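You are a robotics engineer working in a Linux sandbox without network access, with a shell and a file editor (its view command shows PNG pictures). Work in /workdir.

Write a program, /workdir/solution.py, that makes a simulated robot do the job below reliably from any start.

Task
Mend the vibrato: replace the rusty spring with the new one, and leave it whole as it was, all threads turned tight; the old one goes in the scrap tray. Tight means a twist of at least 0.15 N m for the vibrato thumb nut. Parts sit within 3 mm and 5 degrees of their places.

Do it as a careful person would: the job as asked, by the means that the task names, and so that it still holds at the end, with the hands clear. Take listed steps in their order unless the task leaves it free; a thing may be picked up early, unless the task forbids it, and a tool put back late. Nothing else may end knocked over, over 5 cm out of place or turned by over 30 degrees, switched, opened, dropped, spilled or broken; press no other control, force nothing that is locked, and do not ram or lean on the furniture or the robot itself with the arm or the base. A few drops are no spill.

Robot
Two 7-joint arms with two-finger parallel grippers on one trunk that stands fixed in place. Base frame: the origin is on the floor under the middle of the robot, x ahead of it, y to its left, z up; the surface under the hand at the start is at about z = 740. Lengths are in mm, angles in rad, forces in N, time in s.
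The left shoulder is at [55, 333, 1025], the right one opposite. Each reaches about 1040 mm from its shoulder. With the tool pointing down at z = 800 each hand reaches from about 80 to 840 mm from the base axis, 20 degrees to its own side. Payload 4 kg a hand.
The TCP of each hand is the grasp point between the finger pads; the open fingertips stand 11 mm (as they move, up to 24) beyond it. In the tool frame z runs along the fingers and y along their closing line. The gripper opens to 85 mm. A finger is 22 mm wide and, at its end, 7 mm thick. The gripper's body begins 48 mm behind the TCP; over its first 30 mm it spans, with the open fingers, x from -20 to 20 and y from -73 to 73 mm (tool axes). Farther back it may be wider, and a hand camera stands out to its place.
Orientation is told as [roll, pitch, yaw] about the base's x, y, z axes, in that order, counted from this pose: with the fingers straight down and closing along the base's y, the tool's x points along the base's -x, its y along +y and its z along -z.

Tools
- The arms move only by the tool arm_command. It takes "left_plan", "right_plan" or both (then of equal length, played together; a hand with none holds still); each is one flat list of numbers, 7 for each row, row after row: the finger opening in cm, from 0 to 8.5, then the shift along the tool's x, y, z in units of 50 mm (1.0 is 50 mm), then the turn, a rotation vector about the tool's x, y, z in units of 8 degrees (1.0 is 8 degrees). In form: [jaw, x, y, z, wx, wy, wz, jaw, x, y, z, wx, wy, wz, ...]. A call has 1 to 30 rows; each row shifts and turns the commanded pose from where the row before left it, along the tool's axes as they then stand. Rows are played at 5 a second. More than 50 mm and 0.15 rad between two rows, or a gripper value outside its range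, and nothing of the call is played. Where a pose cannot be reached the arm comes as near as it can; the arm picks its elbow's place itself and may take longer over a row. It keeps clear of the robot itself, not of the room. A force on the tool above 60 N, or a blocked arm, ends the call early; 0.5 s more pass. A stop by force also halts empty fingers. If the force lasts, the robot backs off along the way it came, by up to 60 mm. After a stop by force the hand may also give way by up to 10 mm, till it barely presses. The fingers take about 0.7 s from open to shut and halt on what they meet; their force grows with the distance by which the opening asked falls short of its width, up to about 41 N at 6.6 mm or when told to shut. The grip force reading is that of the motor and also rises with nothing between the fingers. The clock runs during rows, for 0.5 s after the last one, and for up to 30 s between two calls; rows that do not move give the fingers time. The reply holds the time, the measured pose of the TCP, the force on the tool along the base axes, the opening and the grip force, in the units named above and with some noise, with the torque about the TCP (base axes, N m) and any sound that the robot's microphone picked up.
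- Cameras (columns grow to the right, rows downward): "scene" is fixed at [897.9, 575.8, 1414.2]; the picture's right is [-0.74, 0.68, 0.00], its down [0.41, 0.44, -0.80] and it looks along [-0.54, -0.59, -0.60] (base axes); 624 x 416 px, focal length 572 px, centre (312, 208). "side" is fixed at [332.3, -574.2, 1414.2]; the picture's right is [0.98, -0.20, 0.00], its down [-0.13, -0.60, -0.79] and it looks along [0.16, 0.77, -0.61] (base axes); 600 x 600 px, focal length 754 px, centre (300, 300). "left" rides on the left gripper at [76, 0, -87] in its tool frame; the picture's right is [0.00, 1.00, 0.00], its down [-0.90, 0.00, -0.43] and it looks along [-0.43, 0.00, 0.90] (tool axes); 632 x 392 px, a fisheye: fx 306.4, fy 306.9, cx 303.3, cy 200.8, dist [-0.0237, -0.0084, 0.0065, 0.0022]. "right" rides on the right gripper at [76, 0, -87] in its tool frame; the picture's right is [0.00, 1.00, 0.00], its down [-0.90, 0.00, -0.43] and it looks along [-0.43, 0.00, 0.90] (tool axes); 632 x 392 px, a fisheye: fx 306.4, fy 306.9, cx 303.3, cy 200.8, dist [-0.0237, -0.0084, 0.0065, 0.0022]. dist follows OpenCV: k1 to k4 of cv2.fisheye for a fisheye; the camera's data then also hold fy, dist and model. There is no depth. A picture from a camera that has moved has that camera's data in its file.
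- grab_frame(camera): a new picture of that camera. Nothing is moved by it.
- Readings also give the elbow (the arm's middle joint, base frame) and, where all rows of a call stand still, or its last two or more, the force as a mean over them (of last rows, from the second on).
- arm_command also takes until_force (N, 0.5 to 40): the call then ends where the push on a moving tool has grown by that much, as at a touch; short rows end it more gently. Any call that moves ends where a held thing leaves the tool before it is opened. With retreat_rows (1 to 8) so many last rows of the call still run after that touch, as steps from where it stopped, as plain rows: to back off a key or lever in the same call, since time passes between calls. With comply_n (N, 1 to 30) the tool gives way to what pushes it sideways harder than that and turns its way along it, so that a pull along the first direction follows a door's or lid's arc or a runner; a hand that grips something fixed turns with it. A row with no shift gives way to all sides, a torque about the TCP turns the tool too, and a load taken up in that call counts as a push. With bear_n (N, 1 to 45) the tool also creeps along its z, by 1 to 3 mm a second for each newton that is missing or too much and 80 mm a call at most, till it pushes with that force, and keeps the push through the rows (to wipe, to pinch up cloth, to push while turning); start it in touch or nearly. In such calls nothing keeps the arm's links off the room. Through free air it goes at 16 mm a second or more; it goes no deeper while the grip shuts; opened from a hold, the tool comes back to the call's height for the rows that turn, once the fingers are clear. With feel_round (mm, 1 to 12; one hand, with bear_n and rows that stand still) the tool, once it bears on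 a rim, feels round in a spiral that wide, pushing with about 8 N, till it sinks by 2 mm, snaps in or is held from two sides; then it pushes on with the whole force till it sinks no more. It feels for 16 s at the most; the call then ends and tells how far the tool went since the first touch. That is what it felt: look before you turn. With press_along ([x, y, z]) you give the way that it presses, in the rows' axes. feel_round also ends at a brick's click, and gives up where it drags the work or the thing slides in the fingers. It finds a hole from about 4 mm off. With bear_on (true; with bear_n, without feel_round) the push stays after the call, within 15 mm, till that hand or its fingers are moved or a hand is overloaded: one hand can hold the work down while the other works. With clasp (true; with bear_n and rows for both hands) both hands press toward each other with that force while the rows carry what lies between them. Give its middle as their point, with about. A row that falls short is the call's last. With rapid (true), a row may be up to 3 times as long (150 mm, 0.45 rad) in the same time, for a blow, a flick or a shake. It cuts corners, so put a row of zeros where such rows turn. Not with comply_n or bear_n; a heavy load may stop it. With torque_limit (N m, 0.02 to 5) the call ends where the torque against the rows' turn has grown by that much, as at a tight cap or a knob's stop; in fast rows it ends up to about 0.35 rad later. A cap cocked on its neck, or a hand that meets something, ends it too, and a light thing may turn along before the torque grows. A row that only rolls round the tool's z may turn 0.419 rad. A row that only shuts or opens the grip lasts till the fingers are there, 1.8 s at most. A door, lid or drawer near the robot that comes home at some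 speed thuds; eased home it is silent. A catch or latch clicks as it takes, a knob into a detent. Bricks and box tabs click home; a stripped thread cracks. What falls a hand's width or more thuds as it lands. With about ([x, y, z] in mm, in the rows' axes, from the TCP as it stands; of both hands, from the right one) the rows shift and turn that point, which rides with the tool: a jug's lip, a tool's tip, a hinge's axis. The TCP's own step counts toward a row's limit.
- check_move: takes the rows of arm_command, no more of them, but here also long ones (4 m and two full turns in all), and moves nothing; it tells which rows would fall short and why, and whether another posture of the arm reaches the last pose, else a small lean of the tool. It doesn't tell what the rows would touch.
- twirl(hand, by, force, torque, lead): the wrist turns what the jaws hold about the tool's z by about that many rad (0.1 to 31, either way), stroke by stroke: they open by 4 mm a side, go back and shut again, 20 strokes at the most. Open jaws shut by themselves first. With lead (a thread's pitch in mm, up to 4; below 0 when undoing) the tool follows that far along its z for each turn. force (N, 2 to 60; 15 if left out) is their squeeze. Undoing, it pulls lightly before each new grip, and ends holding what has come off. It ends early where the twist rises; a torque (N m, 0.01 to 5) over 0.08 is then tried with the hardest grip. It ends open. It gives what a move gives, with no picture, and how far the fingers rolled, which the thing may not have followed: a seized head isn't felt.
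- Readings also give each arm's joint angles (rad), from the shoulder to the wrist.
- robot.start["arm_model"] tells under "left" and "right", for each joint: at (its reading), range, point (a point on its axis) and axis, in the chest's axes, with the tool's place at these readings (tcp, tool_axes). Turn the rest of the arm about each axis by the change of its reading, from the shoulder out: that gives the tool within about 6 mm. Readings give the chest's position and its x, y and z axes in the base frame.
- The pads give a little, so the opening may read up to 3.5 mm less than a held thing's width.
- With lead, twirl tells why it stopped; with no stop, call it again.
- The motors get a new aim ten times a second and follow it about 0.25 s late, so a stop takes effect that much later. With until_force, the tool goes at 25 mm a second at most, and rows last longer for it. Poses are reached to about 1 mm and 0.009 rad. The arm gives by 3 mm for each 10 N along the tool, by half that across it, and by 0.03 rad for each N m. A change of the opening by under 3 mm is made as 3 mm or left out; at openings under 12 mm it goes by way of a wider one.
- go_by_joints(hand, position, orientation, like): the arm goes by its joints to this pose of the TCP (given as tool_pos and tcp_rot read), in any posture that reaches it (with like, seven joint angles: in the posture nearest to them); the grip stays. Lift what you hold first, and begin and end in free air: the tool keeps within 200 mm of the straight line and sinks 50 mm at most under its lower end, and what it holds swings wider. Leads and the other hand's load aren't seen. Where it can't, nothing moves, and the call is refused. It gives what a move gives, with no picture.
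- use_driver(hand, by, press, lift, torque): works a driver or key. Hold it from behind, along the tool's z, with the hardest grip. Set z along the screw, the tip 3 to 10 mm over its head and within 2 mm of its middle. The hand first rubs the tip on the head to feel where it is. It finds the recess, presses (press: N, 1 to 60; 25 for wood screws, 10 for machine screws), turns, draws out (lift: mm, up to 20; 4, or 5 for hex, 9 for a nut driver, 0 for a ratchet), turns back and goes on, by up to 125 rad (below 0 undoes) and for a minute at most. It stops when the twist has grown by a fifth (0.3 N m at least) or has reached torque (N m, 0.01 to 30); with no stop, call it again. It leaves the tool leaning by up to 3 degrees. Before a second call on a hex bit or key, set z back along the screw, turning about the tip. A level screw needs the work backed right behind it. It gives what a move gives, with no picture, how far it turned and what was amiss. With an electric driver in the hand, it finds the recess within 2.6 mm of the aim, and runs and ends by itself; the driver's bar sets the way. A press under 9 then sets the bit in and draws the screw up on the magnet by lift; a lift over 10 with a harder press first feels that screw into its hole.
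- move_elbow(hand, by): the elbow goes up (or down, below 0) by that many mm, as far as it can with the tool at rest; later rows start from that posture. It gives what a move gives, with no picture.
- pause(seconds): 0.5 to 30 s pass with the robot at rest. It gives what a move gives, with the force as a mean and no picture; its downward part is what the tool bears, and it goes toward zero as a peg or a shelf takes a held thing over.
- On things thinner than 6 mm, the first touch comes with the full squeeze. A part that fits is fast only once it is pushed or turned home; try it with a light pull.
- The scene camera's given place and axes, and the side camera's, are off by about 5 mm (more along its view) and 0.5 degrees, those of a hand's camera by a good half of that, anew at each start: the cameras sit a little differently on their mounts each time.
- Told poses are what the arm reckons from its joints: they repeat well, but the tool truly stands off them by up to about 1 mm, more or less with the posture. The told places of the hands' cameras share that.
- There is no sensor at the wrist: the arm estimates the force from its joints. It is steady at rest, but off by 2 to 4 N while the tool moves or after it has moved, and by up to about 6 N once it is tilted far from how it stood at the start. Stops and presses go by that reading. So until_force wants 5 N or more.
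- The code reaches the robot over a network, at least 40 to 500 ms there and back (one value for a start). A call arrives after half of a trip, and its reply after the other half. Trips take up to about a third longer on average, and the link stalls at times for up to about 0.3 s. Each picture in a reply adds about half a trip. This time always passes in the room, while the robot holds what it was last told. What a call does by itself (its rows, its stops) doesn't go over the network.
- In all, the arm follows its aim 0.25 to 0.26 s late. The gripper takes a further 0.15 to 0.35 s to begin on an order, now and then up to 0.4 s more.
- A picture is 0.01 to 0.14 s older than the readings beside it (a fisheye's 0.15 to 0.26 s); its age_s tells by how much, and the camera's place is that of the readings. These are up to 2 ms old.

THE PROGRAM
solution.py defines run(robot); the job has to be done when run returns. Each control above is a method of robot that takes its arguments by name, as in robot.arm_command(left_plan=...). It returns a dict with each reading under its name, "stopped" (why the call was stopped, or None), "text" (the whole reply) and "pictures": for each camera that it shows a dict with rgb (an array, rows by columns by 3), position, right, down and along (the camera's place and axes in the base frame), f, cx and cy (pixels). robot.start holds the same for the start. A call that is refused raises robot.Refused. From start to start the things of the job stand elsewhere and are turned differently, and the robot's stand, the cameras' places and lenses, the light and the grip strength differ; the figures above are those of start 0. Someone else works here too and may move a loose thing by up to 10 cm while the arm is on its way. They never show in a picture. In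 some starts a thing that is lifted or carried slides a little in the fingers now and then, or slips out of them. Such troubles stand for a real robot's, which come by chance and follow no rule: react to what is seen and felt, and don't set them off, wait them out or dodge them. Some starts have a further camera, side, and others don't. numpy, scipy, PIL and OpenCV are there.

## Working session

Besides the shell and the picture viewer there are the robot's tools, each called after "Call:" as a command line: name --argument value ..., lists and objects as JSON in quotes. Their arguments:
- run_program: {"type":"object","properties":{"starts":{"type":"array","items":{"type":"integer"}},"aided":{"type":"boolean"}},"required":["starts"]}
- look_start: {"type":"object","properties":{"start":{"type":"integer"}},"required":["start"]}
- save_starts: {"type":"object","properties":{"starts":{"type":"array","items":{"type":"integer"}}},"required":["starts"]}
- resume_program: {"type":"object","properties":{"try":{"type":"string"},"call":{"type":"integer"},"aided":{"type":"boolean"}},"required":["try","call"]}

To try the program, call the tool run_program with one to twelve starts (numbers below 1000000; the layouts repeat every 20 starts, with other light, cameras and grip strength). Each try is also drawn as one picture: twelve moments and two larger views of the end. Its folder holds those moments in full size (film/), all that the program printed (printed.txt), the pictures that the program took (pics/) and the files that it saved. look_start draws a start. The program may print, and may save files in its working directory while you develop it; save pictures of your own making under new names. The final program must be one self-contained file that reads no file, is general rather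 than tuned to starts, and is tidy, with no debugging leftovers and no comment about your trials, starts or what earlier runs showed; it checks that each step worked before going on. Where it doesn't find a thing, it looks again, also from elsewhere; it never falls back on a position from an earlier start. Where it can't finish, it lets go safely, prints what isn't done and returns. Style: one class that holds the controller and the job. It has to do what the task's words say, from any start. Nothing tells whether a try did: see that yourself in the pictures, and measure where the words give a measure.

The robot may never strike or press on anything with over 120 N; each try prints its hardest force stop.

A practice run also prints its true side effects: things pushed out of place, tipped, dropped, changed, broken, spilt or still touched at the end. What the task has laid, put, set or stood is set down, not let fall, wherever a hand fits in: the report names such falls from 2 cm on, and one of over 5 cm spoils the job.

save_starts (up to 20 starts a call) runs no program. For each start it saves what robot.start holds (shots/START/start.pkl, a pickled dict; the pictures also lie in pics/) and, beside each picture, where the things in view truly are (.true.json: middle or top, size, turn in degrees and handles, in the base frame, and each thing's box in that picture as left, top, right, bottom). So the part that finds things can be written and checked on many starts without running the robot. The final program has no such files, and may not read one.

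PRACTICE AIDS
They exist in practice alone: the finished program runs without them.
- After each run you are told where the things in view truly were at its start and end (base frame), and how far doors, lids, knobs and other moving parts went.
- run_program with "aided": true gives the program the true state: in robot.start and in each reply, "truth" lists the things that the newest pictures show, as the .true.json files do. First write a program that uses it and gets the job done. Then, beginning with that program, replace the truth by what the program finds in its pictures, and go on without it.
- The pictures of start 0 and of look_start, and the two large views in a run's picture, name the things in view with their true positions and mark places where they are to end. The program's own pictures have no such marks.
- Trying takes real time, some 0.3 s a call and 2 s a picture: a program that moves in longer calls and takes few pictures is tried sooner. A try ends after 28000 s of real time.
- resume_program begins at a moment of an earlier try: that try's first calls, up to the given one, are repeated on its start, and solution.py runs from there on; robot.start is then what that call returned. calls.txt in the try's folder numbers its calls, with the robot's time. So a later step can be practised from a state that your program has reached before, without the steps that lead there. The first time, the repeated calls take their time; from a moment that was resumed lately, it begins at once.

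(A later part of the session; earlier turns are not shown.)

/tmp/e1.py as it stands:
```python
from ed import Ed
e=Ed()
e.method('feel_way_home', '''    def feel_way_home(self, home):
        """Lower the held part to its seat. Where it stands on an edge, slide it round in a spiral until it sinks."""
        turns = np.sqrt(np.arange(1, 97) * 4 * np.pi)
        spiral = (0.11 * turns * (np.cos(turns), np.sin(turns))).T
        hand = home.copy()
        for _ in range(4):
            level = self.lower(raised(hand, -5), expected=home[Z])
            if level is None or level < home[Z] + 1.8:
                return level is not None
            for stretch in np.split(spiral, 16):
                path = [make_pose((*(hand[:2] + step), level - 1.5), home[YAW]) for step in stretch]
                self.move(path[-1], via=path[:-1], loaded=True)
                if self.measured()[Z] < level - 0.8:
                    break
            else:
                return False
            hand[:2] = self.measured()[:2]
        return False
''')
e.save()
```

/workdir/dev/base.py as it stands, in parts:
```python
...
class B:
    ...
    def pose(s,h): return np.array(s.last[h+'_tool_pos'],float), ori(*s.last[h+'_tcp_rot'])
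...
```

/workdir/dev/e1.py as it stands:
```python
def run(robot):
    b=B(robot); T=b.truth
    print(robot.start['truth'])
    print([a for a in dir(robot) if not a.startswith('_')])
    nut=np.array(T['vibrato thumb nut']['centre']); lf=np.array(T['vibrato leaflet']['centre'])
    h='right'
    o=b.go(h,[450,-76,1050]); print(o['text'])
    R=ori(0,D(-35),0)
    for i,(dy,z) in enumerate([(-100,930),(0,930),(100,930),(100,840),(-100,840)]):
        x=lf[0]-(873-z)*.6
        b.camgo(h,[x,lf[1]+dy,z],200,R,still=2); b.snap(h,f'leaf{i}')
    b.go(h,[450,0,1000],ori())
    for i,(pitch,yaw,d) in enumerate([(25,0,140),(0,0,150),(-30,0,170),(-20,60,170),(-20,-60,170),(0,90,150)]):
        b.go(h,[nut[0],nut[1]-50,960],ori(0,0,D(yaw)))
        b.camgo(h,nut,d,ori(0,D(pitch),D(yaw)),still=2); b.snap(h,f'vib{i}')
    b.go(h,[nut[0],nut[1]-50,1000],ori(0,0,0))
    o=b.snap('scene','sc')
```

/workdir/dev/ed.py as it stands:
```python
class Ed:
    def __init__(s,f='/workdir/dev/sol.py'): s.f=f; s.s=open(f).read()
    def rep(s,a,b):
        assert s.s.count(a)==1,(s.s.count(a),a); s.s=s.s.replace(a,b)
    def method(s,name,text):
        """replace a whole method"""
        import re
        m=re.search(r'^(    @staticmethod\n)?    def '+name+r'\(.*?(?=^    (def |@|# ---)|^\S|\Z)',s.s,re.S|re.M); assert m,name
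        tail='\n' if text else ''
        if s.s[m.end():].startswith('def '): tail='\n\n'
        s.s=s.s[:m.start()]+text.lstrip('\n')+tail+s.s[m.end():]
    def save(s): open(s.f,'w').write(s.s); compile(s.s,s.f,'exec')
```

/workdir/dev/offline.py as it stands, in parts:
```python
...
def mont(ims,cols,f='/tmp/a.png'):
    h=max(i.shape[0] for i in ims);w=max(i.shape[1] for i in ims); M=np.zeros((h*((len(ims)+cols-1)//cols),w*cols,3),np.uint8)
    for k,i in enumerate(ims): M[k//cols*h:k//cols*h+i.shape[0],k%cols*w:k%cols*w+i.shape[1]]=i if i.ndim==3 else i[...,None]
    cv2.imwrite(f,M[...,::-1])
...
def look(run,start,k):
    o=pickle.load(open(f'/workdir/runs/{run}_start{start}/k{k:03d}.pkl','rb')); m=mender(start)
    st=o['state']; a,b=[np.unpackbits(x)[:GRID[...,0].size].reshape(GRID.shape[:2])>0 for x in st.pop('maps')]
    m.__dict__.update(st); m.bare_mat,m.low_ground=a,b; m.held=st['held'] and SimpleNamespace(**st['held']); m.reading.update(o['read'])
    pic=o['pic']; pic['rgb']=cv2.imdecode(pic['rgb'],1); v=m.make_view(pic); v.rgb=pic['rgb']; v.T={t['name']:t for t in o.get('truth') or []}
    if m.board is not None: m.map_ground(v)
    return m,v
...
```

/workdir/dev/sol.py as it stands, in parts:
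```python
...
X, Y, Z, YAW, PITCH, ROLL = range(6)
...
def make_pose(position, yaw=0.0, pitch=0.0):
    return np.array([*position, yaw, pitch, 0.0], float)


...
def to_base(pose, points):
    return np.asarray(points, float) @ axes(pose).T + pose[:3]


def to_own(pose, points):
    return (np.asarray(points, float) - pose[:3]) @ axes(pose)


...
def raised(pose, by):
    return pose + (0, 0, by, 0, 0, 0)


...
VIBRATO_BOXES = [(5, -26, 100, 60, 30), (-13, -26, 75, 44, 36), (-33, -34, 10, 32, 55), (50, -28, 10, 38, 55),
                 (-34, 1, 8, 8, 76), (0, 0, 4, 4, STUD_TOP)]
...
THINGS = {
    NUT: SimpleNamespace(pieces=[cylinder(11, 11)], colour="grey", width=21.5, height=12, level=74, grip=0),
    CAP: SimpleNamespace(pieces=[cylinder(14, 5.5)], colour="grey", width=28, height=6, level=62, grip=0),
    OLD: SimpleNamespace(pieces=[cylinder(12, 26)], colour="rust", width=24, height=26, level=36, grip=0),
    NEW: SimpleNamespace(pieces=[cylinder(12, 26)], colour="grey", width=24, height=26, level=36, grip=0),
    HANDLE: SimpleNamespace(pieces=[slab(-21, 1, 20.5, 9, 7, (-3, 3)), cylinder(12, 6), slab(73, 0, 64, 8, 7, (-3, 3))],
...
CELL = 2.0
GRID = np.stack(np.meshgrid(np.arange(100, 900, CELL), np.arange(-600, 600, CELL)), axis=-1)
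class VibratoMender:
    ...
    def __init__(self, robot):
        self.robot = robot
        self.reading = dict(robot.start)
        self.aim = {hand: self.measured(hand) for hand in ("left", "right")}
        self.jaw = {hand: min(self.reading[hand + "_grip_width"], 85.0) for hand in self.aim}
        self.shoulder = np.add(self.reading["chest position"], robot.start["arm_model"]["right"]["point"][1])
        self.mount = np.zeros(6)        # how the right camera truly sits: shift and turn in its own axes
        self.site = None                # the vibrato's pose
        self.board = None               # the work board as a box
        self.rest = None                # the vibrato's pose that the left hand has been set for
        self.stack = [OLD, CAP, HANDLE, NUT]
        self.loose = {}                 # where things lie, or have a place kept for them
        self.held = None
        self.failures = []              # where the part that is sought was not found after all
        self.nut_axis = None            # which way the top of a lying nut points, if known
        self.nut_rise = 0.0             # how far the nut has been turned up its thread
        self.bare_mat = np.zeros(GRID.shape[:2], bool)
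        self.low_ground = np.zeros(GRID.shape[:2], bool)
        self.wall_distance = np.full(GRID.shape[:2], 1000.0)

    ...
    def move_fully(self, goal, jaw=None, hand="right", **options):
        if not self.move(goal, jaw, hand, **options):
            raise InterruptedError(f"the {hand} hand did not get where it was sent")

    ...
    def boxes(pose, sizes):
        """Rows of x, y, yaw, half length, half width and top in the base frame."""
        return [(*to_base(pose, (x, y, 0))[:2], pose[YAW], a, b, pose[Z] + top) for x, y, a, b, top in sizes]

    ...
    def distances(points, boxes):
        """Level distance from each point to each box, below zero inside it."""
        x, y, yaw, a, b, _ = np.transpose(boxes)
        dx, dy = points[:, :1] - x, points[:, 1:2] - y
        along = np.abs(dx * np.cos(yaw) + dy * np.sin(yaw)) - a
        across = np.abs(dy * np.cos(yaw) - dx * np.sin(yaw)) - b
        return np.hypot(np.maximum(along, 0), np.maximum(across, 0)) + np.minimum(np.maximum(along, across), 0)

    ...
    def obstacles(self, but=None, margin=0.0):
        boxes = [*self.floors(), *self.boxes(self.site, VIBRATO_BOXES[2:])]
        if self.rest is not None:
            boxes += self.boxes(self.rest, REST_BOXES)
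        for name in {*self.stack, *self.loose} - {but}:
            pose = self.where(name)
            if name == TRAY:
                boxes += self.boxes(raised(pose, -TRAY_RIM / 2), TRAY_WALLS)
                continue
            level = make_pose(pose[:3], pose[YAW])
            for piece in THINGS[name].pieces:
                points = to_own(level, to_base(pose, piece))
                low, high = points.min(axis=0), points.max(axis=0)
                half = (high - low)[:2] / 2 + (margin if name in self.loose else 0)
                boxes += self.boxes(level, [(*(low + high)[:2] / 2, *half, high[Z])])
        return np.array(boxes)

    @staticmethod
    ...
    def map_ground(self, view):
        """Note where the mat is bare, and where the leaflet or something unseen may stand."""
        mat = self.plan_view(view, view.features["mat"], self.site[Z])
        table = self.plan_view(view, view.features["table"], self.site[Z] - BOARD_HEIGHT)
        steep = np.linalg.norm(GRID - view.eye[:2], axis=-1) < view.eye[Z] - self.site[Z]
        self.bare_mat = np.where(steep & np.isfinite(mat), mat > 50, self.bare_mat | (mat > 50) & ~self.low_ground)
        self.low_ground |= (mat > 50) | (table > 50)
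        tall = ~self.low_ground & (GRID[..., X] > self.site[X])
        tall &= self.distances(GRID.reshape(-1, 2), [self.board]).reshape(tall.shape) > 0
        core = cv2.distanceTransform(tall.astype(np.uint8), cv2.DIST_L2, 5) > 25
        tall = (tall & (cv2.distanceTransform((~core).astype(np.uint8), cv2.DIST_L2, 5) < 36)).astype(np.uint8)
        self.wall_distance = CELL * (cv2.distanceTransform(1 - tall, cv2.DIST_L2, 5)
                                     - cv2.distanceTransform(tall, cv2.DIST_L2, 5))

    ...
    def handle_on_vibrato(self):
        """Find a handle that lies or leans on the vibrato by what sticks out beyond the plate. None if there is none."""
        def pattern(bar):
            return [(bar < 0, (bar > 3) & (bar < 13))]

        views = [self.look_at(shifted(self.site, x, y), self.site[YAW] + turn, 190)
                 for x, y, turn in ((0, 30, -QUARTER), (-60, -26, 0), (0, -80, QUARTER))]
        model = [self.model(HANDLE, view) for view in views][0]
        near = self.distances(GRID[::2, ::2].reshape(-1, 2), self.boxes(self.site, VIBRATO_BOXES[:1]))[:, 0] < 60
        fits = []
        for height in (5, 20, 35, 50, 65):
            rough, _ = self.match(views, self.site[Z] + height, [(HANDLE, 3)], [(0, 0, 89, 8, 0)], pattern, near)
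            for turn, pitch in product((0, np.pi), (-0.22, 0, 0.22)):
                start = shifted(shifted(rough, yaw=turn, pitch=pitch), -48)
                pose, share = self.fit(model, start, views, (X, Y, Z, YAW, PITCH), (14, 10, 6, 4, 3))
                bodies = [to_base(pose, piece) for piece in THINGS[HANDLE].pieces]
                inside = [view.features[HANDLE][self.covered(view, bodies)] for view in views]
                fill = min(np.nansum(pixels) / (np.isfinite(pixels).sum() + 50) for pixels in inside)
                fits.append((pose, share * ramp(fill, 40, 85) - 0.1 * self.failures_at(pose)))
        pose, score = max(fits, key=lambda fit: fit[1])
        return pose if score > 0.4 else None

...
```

```bash
cd /workdir/dev && PYTHONPATH=. python /tmp/e1.py; sed -n 112,145p ../runs/017_start53/log.txt | cut -c1-230; cat offline.py
```

```text
86 t188 lower<take_off<get_hold_of r arm [422.2 -8.2 846.8 | 89.7 0.1 0.1] F [1.0, -0.2, 1.1] w 29.4 q7 -2.325     
   > lower goal [421.7 -8.2 846.3 | -270.3 0.0 0.0] touch None
87 t189 close_on<take_off<get_hold_of r arm [421.9 -8.2 846.7 | 89.6 0.2 0.1] F [1.1, 0.1, 1.0] w 14.7 q7 -2.327     
   > close_on True [-34.95   0.   -22.54]
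88 t191 lift_off_stud<take_off<get_hold_of r arm [422.0 -8.1 866.8 | 89.7 0.1 0.0] F [2.0, 0.0, -1.5] w 14.7 q7 -2.323     
   > free_spot [324.0 23.9 778.8 | 89.7 0.0 0.0]
89 t192 travel<set_down<park r arm [421.8 -8.7 885.5 | 89.7 0.2 0.1] F [1.6, 0.0, -1.7] w 14.7 q7 -2.32     
90 t193 travel<set_down<park r arm [324.2 23.7 885.3 | 89.6 0.1 0.0] F [0.9, 1.6, 0.3] w 14.7 q7 -2.538     
!! INJECTED drop handle ['travel', 'set_down', 'park']
92 t197 travel<set_down<park r arm [324.1 23.4 799.3 | 89.6 0.0 -0.1] F [2.7, 0.2, 1.9] w 7.7 q7 -2.538     
93 t199 check_still_held<travel<set_down r pau [324.1 23.4 799.3 | 89.6 0.0 -0.1] F [2.6, 0.3, 2.0] w 7.7 q7 -2.538     
!! InterruptedError bring the handle slipped out of the fingers
94 t200 travel<look_at<find r arm [323.9 23.7 808.2 | 89.6 0.0 -0.1] F [2.7, -1.2, -0.2] w 7.7 q7 -2.536     
95 t202 travel<look_at<find r arm [324.3 53.6 878.7 | 89.6 0.2 0.2] F [0.8, -0.5, 0.6] w 60.5 q7 -2.574     
96 LOOK look<look_at<find new[521, -195, 766] y137 t0 cap[421, -44, 818] y-90 t0 handle[325, 35, 756] y-92 t0 nut[340, -103, 759] y-68 t0 old[421, -44, 802] y-90 t0 vib[447, -39, 793] y-90 t0 tray[393, -210, 766] y162 t0
   > detect handle [324.8 -11.7 756.3 | 88.1 0.0 0.0] 1.00
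   > plan_grasp [326.0 23.3 778.3 | 88.1 0.0 0.0] cost -6.0 jaw 29 yaw 0.00 pitch 0.00
97 t203 travel<pick_up<fetch r arm [326.0 22.5 807.7 | 88.1 0.1 0.1] F [1.1, 0.5, 0.4] w 29.1 q7 -2.553     
98 t204 travel<pick_up<fetch r arm [325.9 23.2 803.7 | 88.1 0.1 0.0] F [0.7, 0.0, 0.9] w 29.1 q7 -2.555     
99 LOOK look<pick_up<fetch new[521, -195, 766] y137 t0 cap[421, -44, 818] y-90 t0 handle[325, 35, 756] y-92 t0 nut[340, -103, 759] y-68 t0 old[421, -44, 802] y-90 t0 vib[447, -39, 793] y-90 t0 tray[393, -210, 766] y162 t0
   > fit_resting handle [324.8 -11.7 756.3 | 88.1 0.0 0.0] -> [325.0 -12.0 756.3 | 88.2 0.0 0.0] 1.00
100 t205 pick_up<fetch<get_hold_of r arm [326.0 23.5 791.3 | 88.1 0.1 0.0] F [-0.5, -0.5, 2.4] w 29.1 q7 -2.553     
101 t207 lower<pick_up<fetch r arm [325.8 23.4 778.1 | 88.1 0.1 0.0] F [0.7, -0.9, 1.2] w 29.1 q7 -2.553     
   > lower goal [326.1 23.0 778.3 | -271.8 0.0 0.0] touch None
102 t209 close_on<pick_up<fetch r arm [325.8 23.5 778.5 | 88.1 0.1 0.0] F [0.8, -0.5, 1.6] w 14.7 q7 -2.553     
   > close_on True [-35.43  -0.   -22.31]
103 t210 pick_up<fetch<get_hold_of r arm [325.8 23.2 790.7 | 88.1 0.1 0.0] F [2.2, 1.1, -2.6] w 14.7 q7 -2.55     
!! RuntimeError bring there is no free place for the handle
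!! RuntimeError insist there is no free place for the handle
104 t212 let_go<withdraw<_run_code r arm [325.8 23.3 790.6 | 88.1 0.1 0.0] F [2.2, 1.1, -1.9] w 27.5 q7 -2.55     
105 t213 withdraw<_run_code<_run_module_as_main r arm [325.9 22.8 923.7 | 88.1 0.0 0.0] F [1.1, 0.2, -0.8] w 27.5 q7 -2.546     
106 t214 left_hand_away<withdraw<_run_code l arm [422.0 107.0 806.0 | 89.8 65.1 0.1] F [2.2, -0.6, 1.6] w 0.0 q7 1.304     
107 t215 left_hand_away<withdraw<_run_code l arm [422.0 151.8 805.8 | 89.6 65.1 -0.2] F [2.0, -0.8, 0.7] w 0.0 q7 1.361     
108 t216 left_hand_away<withdraw<_run_code l arm [423.0 192.7 926.5 | 89.8 64.8 -0.1] F [2.1, -1.0, 0.0] w 0.0 q7 1.279     
import sys,pickle,glob,time,numpy as np,cv2
sys.path.insert(0,'/workdir/dev')
import sol
from sol import *
np.set_printoptions(precision=2,suppress=True,linewidth=170)
class R: pass
def mender(start=0):
    r=R(); r.start=pickle.load(open(f'/workdir/shots/{start%20}/start.pkl','rb')); return VibratoMender(r)
def loadview(m,f):
    o=pickle.load(open(f,'rb')); m.reading.update(o['read']); m.jaw={h:m.reading[h+'_grip_width'] for h in('left','right')}; m.aim={h:m.measured(h) for h in m.aim}
    v=m.make_view(o['pic']); v.rgb=o['pic']['rgb']; v.T={t['name']:t for t in o.get('truth') or []}; return v
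def draw(m,v,items,s=2,feature=None):
    im=v.rgb.copy() if feature is None else np.dstack([np.nan_to_num(v.features[feature]*2.5,nan=c) for c in(0,0,90)]).astype(np.uint8)
    im[v.hidden]=im[v.hidden]*.6+np.array([0,0,90])*.4
    im=cv2.resize(im,None,fx=s,fy=s,interpolation=cv2.INTER_CUBIC)
    for pieces,pose in items:
        for p in pieces:
            for u in m.project(v,to_base(pose,outline(p,pose,v.eye)[0])): cv2.circle(im,(int((u[0]+.5)*s),int((u[1]+.5)*s)),1,(255,0,255),-1)
    return im
def mont(ims,cols,f='/tmp/a.png'):
    h=max(i.shape[0] for i in ims);w=max(i.shape[1] for i in ims); M=np.zeros((h*((len(ims)+cols-1)//cols),w*cols,3),np.uint8)
    for k,i in enumerate(ims): M[k//cols*h:k//cols*h+i.shape[0],k%cols*w:k%cols*w+i.shape[1]]=i if i.ndim==3 else i[...,None]
    cv2.imwrite(f,M[...,::-1])
def stock(s,extra=('v4',)):
    d=f'/workdir/runs/009_start{s}' if s else '/workdir/runs/005_start0'
    m=mender(s); vs=[loadview(m,f'{d}/v{i}.pkl') for i in range(4)]
    r=m.spot_vibrato(vs)
    m.site,share=m.fit(VIBRATO+NUT_IN_PLACE,r,vs,(X,Y,Z,YAW),(12,8,5,3,3),calibrate=True)
    level=753.
    m.mount[:3]+=(0,0,level-m.site[Z])@vs[0].axes; m.site[Z]=level
    m.site,share=m.fit(VIBRATO+NUT_IN_PLACE,m.site,vs,(X,Y,YAW),(3,3),calibrate=True)
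    if s: vs+=[loadview(m,f'{d}/{e}.pkl') for e in extra]
    mat = np.any([m.plan_view(view, view.features["mat"], level) > 50 for view in vs], axis=0)
    mat = cv2.morphologyEx(mat.astype(np.uint8), cv2.MORPH_OPEN, np.ones((5, 5), np.uint8))
    _, labels, stats, _ = cv2.connectedComponentsWithStats(mat)
    mat = GRID[labels == 1 + stats[1:, cv2.CC_STAT_AREA].argmax()]
    centre, size, angle = cv2.minAreaRect(mat.astype(np.float32))
    m.board = (*centre, np.radians(angle), size[0] / 2 + 4, size[1] / 2 + 4, level)
    for v in vs: m.map_ground(v)
    m.share=share; m.dir=d
    return m,vs
TN={NUT:'vibrato thumb nut',CAP:'spring cap',HANDLE:'vibrato handle',NEW:'spring',OLD:'rusty spring',TRAY:'red scrap dish'}
_m={}
def look(run,start,k):
    o=pickle.load(open(f'/workdir/runs/{run}_start{start}/k{k:03d}.pkl','rb')); m=mender(start)
    st=o['state']; a,b=[np.unpackbits(x)[:GRID[...,0].size].reshape(GRID.shape[:2])>0 for x in st.pop('maps')]
    m.__dict__.update(st); m.bare_mat,m.low_ground=a,b; m.held=st['held'] and SimpleNamespace(**st['held']); m.reading.update(o['read'])
    pic=o['pic']; pic['rgb']=cv2.imdecode(pic['rgb'],1); v=m.make_view(pic); v.rgb=pic['rgb']; v.T={t['name']:t for t in o.get('truth') or []}
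    if m.board is not None: m.map_ground(v)
    return m,v
def crop(m,v,pt,items=(),feature=None,s=3,h=150):
    u=(m.project(v,np.array(pt[:3],float))*s).astype(int); im=np.pad(draw(m,v,items,s,feature),((h,h),(h,h),(0,0)))
    u=np.clip(u,0,(632*s-1,392*s-1)); return im[u[1]:u[1]+2*h,u[0]:u[0]+2*h]
def looks(run,start,what):
    import re
    return [int(l.split()[0]) for l in open(f'/workdir/runs/{run}_start{start}/log.txt') if ' LOOK ' in l and re.search(what,l.split()[2])]
```

```bash
cd /workdir/dev && cat > t26.py <<'EOF'
from offline import *
ims=[]
for run,s,k in [a.split(':') for a in sys.argv[1:]]:
    m,v=look(run,int(s),int(k))
    im=np.dstack([m.bare_mat*200,m.low_ground*100,(m.wall_distance<0)*200]).astype(np.uint8)
    for b in m.obstacles()[1:]:
        cv2.polylines(im,[((cv2.boxPoints(((b[0],b[1]),(2*b[3],2*b[4]),np.degrees(b[2])))-GRID[0,0])/CELL).astype(np.int32)],True,(255,255,255))
    ims.append(cv2.resize(im[80:520,:300],None,fx=1.5,fy=1.5,interpolation=0))
mont(ims,len(ims))
EOF
python t26.py 017:53:85 017:53:99 2>&1 | tail -3; ls ../runs/017_start53/*.pkl | xargs -n1 basename | tr '\n' ' '
```

```text
k006.pkl k008.pkl k010.pkl k012.pkl k020.pkl k022.pkl k028.pkl k085.pkl k096.pkl k099.pkl 
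```

View /tmp/a.png

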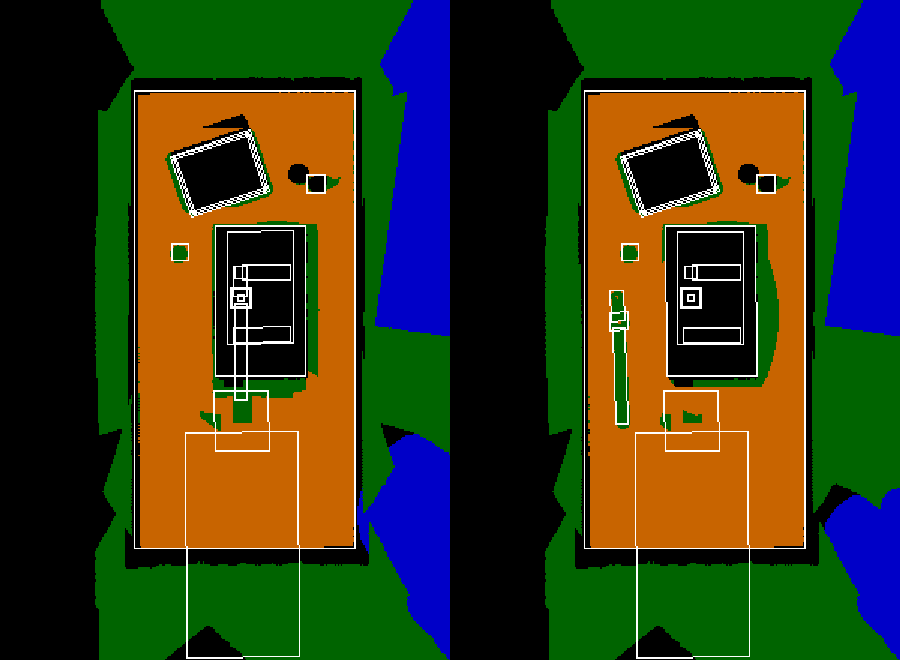

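```bash
cd /workdir/dev && cat > /tmp/e1.py <<'EOF'
from ed import Ed
e=Ed()
e.rep('''            level = make_pose(pose[:3], pose[YAW])
            for piece in THINGS[name].pieces:
                points = to_own(level, to_base(pose, piece))
                low, high = points.min(axis=0), points.max(axis=0)
                half = (high - low)[:2] / 2 + (margin if name in self.loose else 0)
                boxes += self.boxes(level, [(*(low + high)[:2] / 2, *half, high[Z])])
        return np.array(boxes)
''','''            else:
                boxes += self.boxes_round(name, pose, margin if name in self.loose else 0)
        return np.array(boxes)

    def boxes_round(self, name, pose, margin=0.0):
        level, sizes = make_pose(pose[:3], pose[YAW]), []
        for piece in THINGS[name].pieces:
            points = to_own(level, to_base(pose, piece))
            low, high = points.min(axis=0), points.max(axis=0)
            sizes.append((*(low + high)[:2] / 2, *((high - low)[:2] / 2 + margin), high[Z]))
        return self.boxes(level, sizes)

    def distance_map(self, boxes):
        return self.distances(GRID.reshape(-1, 2), boxes).min(axis=1).reshape(GRID.shape[:2])
''')
e.rep('''TRAY_WALLS)
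                continue
''','''TRAY_WALLS)
''')
e.rep('''        tall = ~self.low_ground & (GRID[..., X] > self.site[X])
        tall &= self.distances(GRID.reshape(-1, 2), [self.board]).reshape(tall.shape) > 0
''','''        tall = ~self.low_ground & (GRID[..., X] > self.site[X]) & (self.distance_map([self.board]) > 0)
''')
e.rep('''        near = self.distances(GRID[::2, ::2].reshape(-1, 2), self.boxes(self.site, VIBRATO_BOXES[:1]))[:, 0] < 60
''','''        near = self.distance_map(self.boxes(self.site, VIBRATO_BOXES[:1]))[::2, ::2].ravel() < 60
''')
e.rep('''        self.failures = []
        self.move_fully(raised(self.aim["right"], 12), step=6)
''','''        self.failures = []
        self.bare_mat |= (self.distance_map(self.boxes_round(name, near)) < 6) & (self.distance_map([self.board]) < -6)
        self.move_fully(raised(self.aim["right"], 12), step=6)
''')
e.save()
EOF
PYTHONPATH=. python /tmp/e1.py; grep -n '!!' ../runs/017_start61/log.txt
```

```text
210:!! InterruptedError bring the new spring slipped out of the fingers
286:!! InterruptedError bring the new spring slipped out of the fingers
370:!! INJECTED drop new spring ['travel', 'hover_over_stud', 'put_on']
373:!! InterruptedError bring the new spring slipped out of the fingers
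399:!! InterruptedError bring the new spring slipped out of the fingers
484:!! INJECTED drop spring cap ['travel', 'hover_over_stud', 'put_on']
487:!! InterruptedError bring the spring cap slipped out of the fingers
497:!! InterruptedError bring the spring cap is not on the stud
599:!! InterruptedError plan_grasp there is no room to grasp the spring cap
675:!! InterruptedError bring the spring cap is not where it was a moment ago
777:!! InterruptedError plan_grasp there is no room to grasp the spring cap
793:!! InterruptedError plan_grasp there is no room to grasp the spring cap
895:!! RuntimeError bring the spring cap is nowhere to be seen
```

```bash
cd /workdir/dev && F=../runs/017_start61/log.txt; sed -n '200,212p;278,288p;385,400p' $F | cut -c1-200; echo; sed -n '478,600p' $F | grep -v -E 'travel<|> lower' | sed -E 's/(handle|nut|old|tray|new)\[[^]]*\] y\S+ t\S+ ?//g' | cut -c1-200
```

```text
146 t271 lower<pick_up<fetch r arm [367.2 -128.9 785.5 | 105.3 -0.1 0.2] F [-0.9, -0.5, 1.5] w 37.6 q7 -1.983     
   > lower goal [366.7 -129.4 785.7 | -254.6 0.0 0.0] touch None
147 t273 close_on<pick_up<fetch r arm [367.2 -128.8 785.8 | 105.3 -0.1 0.2] F [-0.7, -0.6, 1.6] w 23.6 q7 -1.983     
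   > close_on True [ -0.53   0.   -19.75]
148 t274 pick_up<fetch<get_hold_of r arm [367.6 -129.8 797.5 | 105.3 -0.1 0.2] F [0.2, -1.0, -0.1] w 23.6 q7 -1.974     
149 LOOK look<check_grasp<put_on new[368, -132, 778] y97 t0 cap[292, -137, 756] y-90 t0 handle[492, 100, 756] y-89 t0 nut[282, -80, 759] y-22 t0 old[273, 17, 770] y-83 t0 vib[393, 12, 793] y-90 t0 tra
   > inhand new [-1.73  0.14  0.25] tilt 0
   > fit_resting new spring [367.7 -130.3 777.8 | 105.3 -0.1 0.2] -> [367.5 -129.5 777.8 | 105.3 -0.1 0.2] 0.73
150 t275 travel<hover_over_stud<put_on r arm [366.9 -129.5 873.4 | 105.3 -0.1 0.0] F [-1.1, 1.0, -0.3] w 14.8 q7 -1.941 STOP stopped in row 4 (right hand): the held thing left the tool; the commanded 
151 t277 check_still_held<travel<hover_over_stud r pau [367.1 -129.3 873.4 | 105.3 0.0 0.1] F [-0.1, 1.4, -0.5] w 14.8 q7 -1.941     
!! InterruptedError bring the new spring slipped out of the fingers
152 t279 travel<look_at<find r arm [350.9 -71.8 877.8 | 105.2 0.1 0.2] F [-1.0, -0.1, 0.7] w 60.0 q7 -2.094     
153 LOOK look<look_at<find new[375, -131, 766] y91 t0 cap[292, -137, 756] y-90 t0 handle[492, 100, 756] y-89 t0 nut[282, -80, 759] y-22 t0 old[273, 17, 770] y-83 t0 vib[393, 12, 793] y-90 t0 tray[273,
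209 t377 feel_way_home<put_on<_run_code r arm [366.5 6.4 826.9 | 90.5 -0.1 0.1] F [0.2, -0.7, 3.3] w 23.2 q7 -2.417     
210 t379 feel_way_home<put_on<_run_code r arm [367.6 4.7 827.0 | 90.5 -0.2 0.0] F [-0.1, 0.7, 4.0] w 23.2 q7 -2.412     
211 t381 feel_way_home<put_on<_run_code r arm [368.4 7.0 826.8 | 90.5 -0.1 0.0] F [0.2, 2.2, 3.6] w 23.2 q7 -2.414     
   > feel_way_home new spring False offset [2.25 1.12 4.8 ]
212 t384 lift_off_stud<put_on<_run_code r arm [368.2 6.8 873.7 | 90.5 -0.1 0.0] F [-0.2, -0.3, -1.1] w 23.2 q7 -2.407     
   > free_spot [420.0 -120.6 786.0 | 90.3 0.0 0.0]
213 t385 travel<set_down<park r arm [407.4 -89.7 873.1 | 90.5 -0.3 0.1] F [-1.1, 0.1, 0.3] w 15.6 q7 -2.182 STOP stopped in row 5 (right hand): the held thing left the tool; the commanded pose is now 
214 t387 check_still_held<travel<set_down r pau [407.4 -89.5 873.3 | 90.5 -0.1 0.0] F [-1.0, 0.5, -0.4] w 15.6 q7 -2.187     
!! InterruptedError bring the new spring slipped out of the fingers
215 t389 travel<look_at<find r arm [406.2 -29.3 877.2 | 90.5 0.0 0.0] F [-2.0, -0.1, -0.4] w 60.0 q7 -2.295     
216 LOOK look<look_at<find new[389, -47, 802] y75 t0 cap[292, -137, 756] y-90 t0 handle[492, 100, 756] y-89 t0 nut[282, -80, 759] y-22 t0 old[273, 17, 770] y-83 t0 vib[393, 12, 793] y-90 t0 tray[273, 
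280 t478 pick_up<fetch<get_hold_of r arm [383.1 -141.6 802.1 | -76.8 45.0 -0.4] F [-1.0, -0.6, 1.7] w 37.6 q7 1.466     
281 t481 lower<pick_up<fetch r arm [382.9 -141.4 779.3 | -76.7 44.9 -0.4] F [-1.0, 0.2, 0.1] w 37.6 q7 1.48     
   > lower goal [382.7 -141.4 778.9 | -76.3 45.0 0.0] touch None
282 t483 close_on<pick_up<fetch r arm [383.0 -141.5 779.3 | -76.7 44.9 -0.4] F [-0.9, 0.1, 0.1] w 24.0 q7 1.48     
   > close_on True [  0.15  -0.   -19.97]
283 t484 pick_up<fetch<get_hold_of r arm [383.0 -141.8 791.6 | -76.7 44.9 -0.4] F [-1.1, 0.3, -0.1] w 24.0 q7 1.47     
284 check_move right hand would fall short: row 14, 15, 16, 17 (row 14: joint 4 at its end (1 is at the shoulder); short by 6.0 mm and 0.14 rad; no clear posture reaches the last pose from here; it do
285 check_move right hand would fall short: row 14, 15, 16, 17 (row 14: joint 4 at its end (1 is at the shoulder); short by 6.0 mm and 0.122 rad; no clear posture reaches the last pose from here; it d
286 check_move right hand would fall short: row 13, 14, 15, 16, 17 (row 13: joint 4 at its end (1 is at the shoulder); short by 3.0 mm and 0.052 rad; no clear posture reaches the last pose from here; 
287 check_move every row is in reach
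   > free_spot [378.2 -199.9 780.1 | 180.3 -45.0 0.0]
288 t485 travel<set_down<park r arm [383.3 -142.0 827.3 | -76.5 45.0 0.0] F [0.2, -1.1, -0.2] w 24.0 q7 1.45     
289 t486 travel<set_down<park r arm [383.1 -142.8 826.5 | -77.5 43.7 0.3] F [0.7, 0.1, 0.6] w 15.6 q7 1.428 STOP stopped in row 1 (right hand): the held thing left the tool; the commanded pose is now 
290 t488 check_still_held<travel<set_down r pau [383.2 -142.8 826.4 | -77.5 43.7 0.3] F [1.1, -0.2, 0.2] w 15.6 q7 1.428     
!! InterruptedError bring the new spring slipped out of the fingers
291 t490 travel<look_at<find r arm [393.3 -188.0 878.3 | -77.7 0.1 0.0] F [1.5, 0.2, 0.3] w 60.0 q7 0.909     

   > close_on True [  0.27   0.   -21.14]
345 t569 pick_up<fetch<get_hold_of r arm [290.9 -137.1 789.4 | 90.6 0.2 -0.1] F [1.0, 0.2, -1.4] w 28.0 q7 -1.752     
346 LOOK look<check_grasp<put_on cap[291, -138, 769] y-90 t1 vib[393, 12, 793] y-90 t0 
   > inhand cap [-1.11 -0.05  0.74] tilt 1
   > fit_resting spring cap [290.9 -136.9 768.3 | 90.6 0.2 -0.1] -> [290.9 -136.5 768.3 | 90.6 0.2 -0.1] 0.83
!! INJECTED drop spring cap ['travel', 'hover_over_stud', 'put_on']
!! InterruptedError bring the spring cap slipped out of the fingers
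352 LOOK look<check_vibrato<hover_over_stud cap[316, -36, 766] y12 t90 vib[393, 12, 793] y-90 t0 
   > fit [366.3 7.3 753.1 | 90.3 0.0 0.0] 0.96 mount [-0.4 2.0 0.6 | -0.1 0.1 0.3]
353 t580 lower<take_off<get_hold_of r arm [366.8 6.9 838.8 | 90.4 0.1 -0.1] F [-0.9, -0.4, 0.3] w 42.0 q7 -2.047     
354 t581 close_on<take_off<get_hold_of r arm [366.9 6.9 838.9 | 90.4 0.1 -0.1] F [-0.8, -0.2, 0.4] w 20.0 q7 -2.047     
355 t583 close_on<take_off<get_hold_of r arm [366.8 6.9 838.9 | 90.4 0.1 -0.1] F [-0.9, -0.3, 0.2] w 44.0 q7 -2.047     
   > close_on False None
356 t584 not_on_stud<take_off<get_hold_of r arm [366.3 6.6 889.7 | 90.4 0.0 -0.2] F [-0.5, 0.3, 0.1] w 44.0 q7 -2.094     
!! InterruptedError bring the spring cap is not on the stud
358 LOOK look<look_at<find cap[316, -36, 766] y12 t90 vib[393, 12, 793] y-90 t0 
   > detect spring cap [314.2 -33.9 767.1 | -63.0 90.0 0.0] 0.51
360 LOOK look<look_at<find cap[316, -36, 766] y12 t90 vib[393, 12, 793] y-90 t0
   > detect spring cap 
362 LOOK look<look_at<find cap[316, -36, 766] y12 t90 vib[393, 12, 793] y-90 t0 
   > detect spring cap [315.5 -36.4 767.1 | 99.8 90.0 0.0] 0.55
364 LOOK look<look_at<find cap[316, -36, 766] y12 t90 vib[393, 12, 793] y-90 t0
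   > detect spring cap 
366 LOOK look<look_at<find cap[316, -36, 766] y12 t90 vib[393, 12, 793] y-90 t0 
   > detect spring cap [326.4 -42.8 767.1 | 12.9 90.0 0.0] 0.52
368 LOOK look<look_at<find cap[316, -36, 766] y12 t90 vib[393, 12, 793] y-90 t0 
   > detect spring cap 
371 LOOK look<look_at<find cap[316, -36, 766] y12 t90 vib[393, 12, 793] y-90 t0 
   > detect spring cap [317.7 -37.3 767.1 | 86.2 90.0 0.0] 0.58
373 LOOK look<look_at<find cap[316, -36, 766] y12 t90 vib[393, 12, 793] y-90 t0
   > detect spring cap 
375 LOOK look<look_at<find cap[316, -36, 766] y12 t90 vib[393, 12, 793] y-90 t0 
   > detect spring cap [522.1 -124.0 767.1 | 181.1 90.0 0.0] 0.56 [521.9 -12.6 767.1 | 1.7 90.0 0.0] 0.49 [522.0 -60.5 767.1 | 3.3 90.0 0.0] 0.45
377 LOOK look<look_at<find cap[316, -36, 766] y12 t90 vib[393, 12, 793] y-90 t0 
   > detect spring cap 
379 LOOK look<look_at<find cap[316, -36, 766] y12 t90 vib[393, 12, 793] y-90 t0 
   > detect spring cap [521.1 101.1 767.1 | 0.7 90.0 0.0] 0.77 [521.3 43.1 767.1 | 179.8 90.0 0.0] 0.53
381 LOOK look<look_at<find cap[316, -36, 766] y12 t90 vib[393, 12, 793] y-90 t0 
   > detect spring cap 
385 LOOK look<look_at<find cap[316, -36, 766] y12 t90 vib[393, 12, 793] y-90 t0 
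   > detect spring cap 
387 LOOK look<look_at<find cap[316, -36, 766] y12 t90 vib[393, 12, 793] y-90 t0 
   > detect spring cap 
389 LOOK look<look_at<find cap[316, -36, 766] y12 t90 vib[393, 12, 793] y-90 t0 
   > detect spring cap [327.7 -7.1 797.1 | -4.3 90.0 0.0] 0.66 [316.1 -34.5 767.1 | 72.8 90.0 0.0] 0.42
391 LOOK look<look_at<find cap[316, -36, 766] y12 t90 vib[393, 12, 793] y-90 t0
   > detect spring cap [327.8 -51.5 767.1 | 182.5 90.0 0.0] 0.48
393 LOOK look<look_at<find cap[316, -36, 766] y12 t90 vib[393, 12, 793] y-90 t0 
   > detect spring cap 
395 LOOK look<look_at<find cap[316, -36, 766] y12 t90 vib[393, 12, 793] y-90 t0 
   > detect spring cap [433.7 336.6 767.1 | -24.9 90.0 0.0] 0.83
396 LOOK look<look_at<find cap[316, -36, 766] y12 t90 vib[393, 12, 793] y-90 t0 
   > detect spring cap [432.9 337.3 767.1 | -29.4 90.0 0.0] 0.73
397 LOOK look<look_at<find cap[316, -36, 766] y12 t90 vib[393, 12, 793] y-90 t0 
   > detect spring cap [433.0 337.2 767.1 | 150.9 90.0 0.0] 0.79
399 LOOK look<look_at<find cap[316, -36, 766] y12 t90 vib[393, 12, 793] y-90 t0 
   > detect spring cap 
401 LOOK look<look_at<find cap[316, -36, 766] y12 t90 vib[393, 12, 793] y-90 t0 
   > detect spring cap [328.1 -53.3 767.1 | 179.5 90.0 0.0] 0.44
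403 LOOK look<look_at<find cap[316, -36, 766] y12 t90 vib[393, 12, 793] y-90 t0
   > detect spring cap [327.4 -49.9 767.1 | 181.8 90.0 0.0] 0.53
405 LOOK look<look_at<find cap[316, -36, 766] y12 t90 vib[393, 12, 793] y-90 t0 
   > detect spring cap 
407 LOOK look<look_at<find cap[316, -36, 766] y12 t90 vib[393, 12, 793] y-90 t0 
   > detect spring cap [312.8 -29.5 760.1 | 0.0 0.0 0.0] 0.50
409 LOOK look<look_at<find cap[316, -36, 766] y12 t90 vib[393, 12, 793] y-90 t0
   > detect spring cap 
411 LOOK look<look_at<find cap[316, -36, 766] y12 t90 vib[393, 12, 793] y-90 t0 
   > detect spring cap [323.4 41.8 767.1 | 8.1 90.0 0.0] 0.71 [321.7 -42.6 767.1 | 19.8 90.0 0.0] 0.41
413 LOOK look<look_at<find cap[316, -36, 766] y12 t90 vib[393, 12, 793] y-90 t0 
   > detect spring cap 
415 LOOK look<look_at<find cap[316, -36, 766] y12 t90 vib[393, 12, 793] y-90 t0 
   > detect spring cap 
417 LOOK look<look_at<find cap[316, -36, 766] y12 t90 vib[393, 12, 793] y-90 t0 
   > detect spring cap 
419 LOOK look<look_at<find cap[316, -36, 766] y12 t90 vib[393, 12, 793] y-90 t0 
   > detect spring cap [319.6 71.9 767.1 | 176.9 90.0 0.0] 0.53 [227.2 -213.6 767.1 | 5.0 90.0 0.0] 0.52
421 LOOK look<look_at<find cap[316, -36, 766] y12 t90 vib[393, 12, 793] y-90 t0 
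   > detect spring cap 
424 LOOK look<look_at<find cap[316, -36, 766] y12 t90 vib[393, 12, 793] y-90 t0 
   > detect spring cap 
!! InterruptedError plan_grasp there is no room to grasp the spring cap
```

```bash
cd /workdir/dev && cat t24.py; python t24.py 3 017:61:358:cap 017:61:360:cap 017:61:362:cap 017:61:364:cap 017:61:371:cap 017:61:373:cap
```

```text
from offline import *
import sys
ims=[]
for a in sys.argv[2:]:
    run,start,k,p=a.split(':'); name={'nut':NUT,'cap':CAP,'new':NEW,'old':OLD,'handle':HANDLE}[p]
    m,v=look(run,int(start),int(k)); t=v.T[TN[name]]; m.model(name,v); s=int(sys.argv[1]); print(a,t['centre'],t['yaw'],t['tilt'])
    ims+=[crop(m,v,t['centre'],[],None,s,200),crop(m,v,t['centre'],[],name,s,200)]
mont(ims,4)
017:61:358:cap [316.0, -36.0, 766.0] 12.0 90
017:61:360:cap [316.0, -36.0, 766.0] 12.0 90
017:61:362:cap [316.0, -36.0, 766.0] 12.0 90
017:61:364:cap [316.0, -36.0, 766.0] 12.0 90
017:61:371:cap [316.0, -36.0, 766.0] 12.0 90
017:61:373:cap [316.0, -36.0, 766.0] 12.0 90
```

View /tmp/a.png

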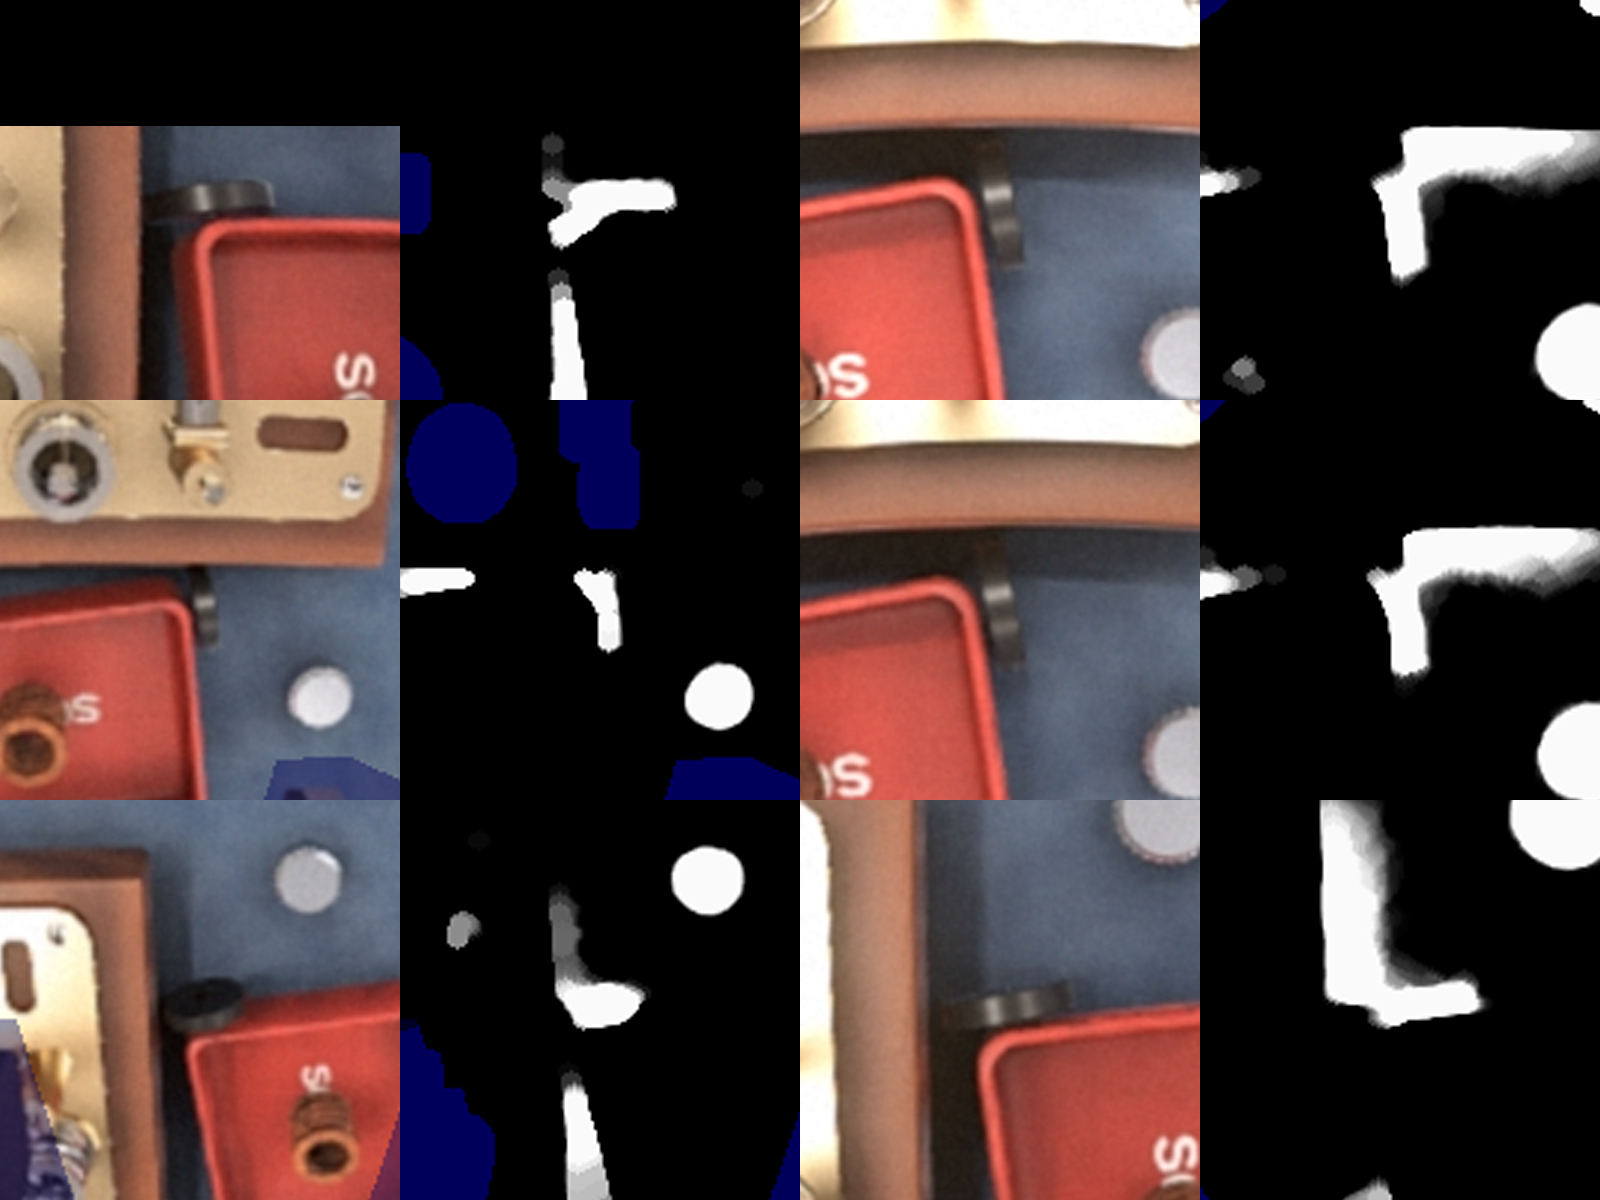

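```bash
cd /workdir/dev && for s in 62 65; do echo == $s; grep -n '!!' ../runs/017_start$s/log.txt | cut -c1-150; done; cat > lq.sh <<'EOF'
#!/bin/bash
# lq.sh run start fromline toline keep-parts(regex)
sed -n "$3,$4p" /workdir/runs/$1_start$2/log.txt | grep -v -E ' travel<|> lower|> fit \[' | python3 -c "
import sys,re
keep='$5'.split(',')
for l in sys.stdin:
    l=re.sub(r'(\w+)\[[^]]*\] y\S+ t\S+ ?',lambda m:m.group(0) if m.group(1) in keep else '',l.rstrip())
    l=re.sub(r' q7 \S+|; the commanded.*| r arm','',l); l=re.sub(r'(<\w+)<\w+',r'\1',l)
    print(l.rstrip()[:${6:-170}])
"
EOF
chmod +x lq.sh
```

```text
== 62
112:!! INJECTED drop thumb nut ['travel', 'set_down', 'park']
115:!! InterruptedError bring the thumb nut slipped out of the fingers
222:!! INJECTED drop thumb nut ['travel', 'set_down', 'park']
225:!! InterruptedError bring the thumb nut slipped out of the fingers
317:!! InterruptedError bring the thumb nut is not where it was a moment ago
385:!! InterruptedError bring the thumb nut is not where it was a moment ago
411:!! InterruptedError bring the thumb nut is not where it was a moment ago
529:!! INJECTED drop thumb nut ['travel', 'set_down', 'park']
532:!! InterruptedError bring the thumb nut slipped out of the fingers
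751:!! InterruptedError bring the thumb nut slipped out of the fingers
771:!! InterruptedError bring the thumb nut slipped out of the fingers
== 65
124:!! INJECTED drop handle ['travel', 'set_down', 'park']
127:!! InterruptedError bring the handle slipped out of the fingers
139:!! INJECTED drop handle ['travel', 'set_down', 'park']
142:!! InterruptedError bring the handle slipped out of the fingers
296:!! InterruptedError bring the new spring would not go home
407:!! InterruptedError bring the handle slipped out of the fingers
464:!! INJECTED drop thumb nut ['travel', 'hover_over_stud', 'start_nut']
468:!! InterruptedError bring the thumb nut slipped out of the fingers
478:!! InterruptedError bring the thumb nut is not on the stud
570:!! InterruptedError bring the thumb nut is not where it was a moment ago
690:!! InterruptedError bring the nut is not between the fingers
702:!! InterruptedError bring the thumb nut is not on the stud
768:!! InterruptedError bring the right hand did not get where it was sent
772:!! InterruptedError bring the right hand did not get where it was sent
774:!! InterruptedError bring the right hand did not get where it was sent
775:!! RuntimeError insist too many tries went wrong
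```

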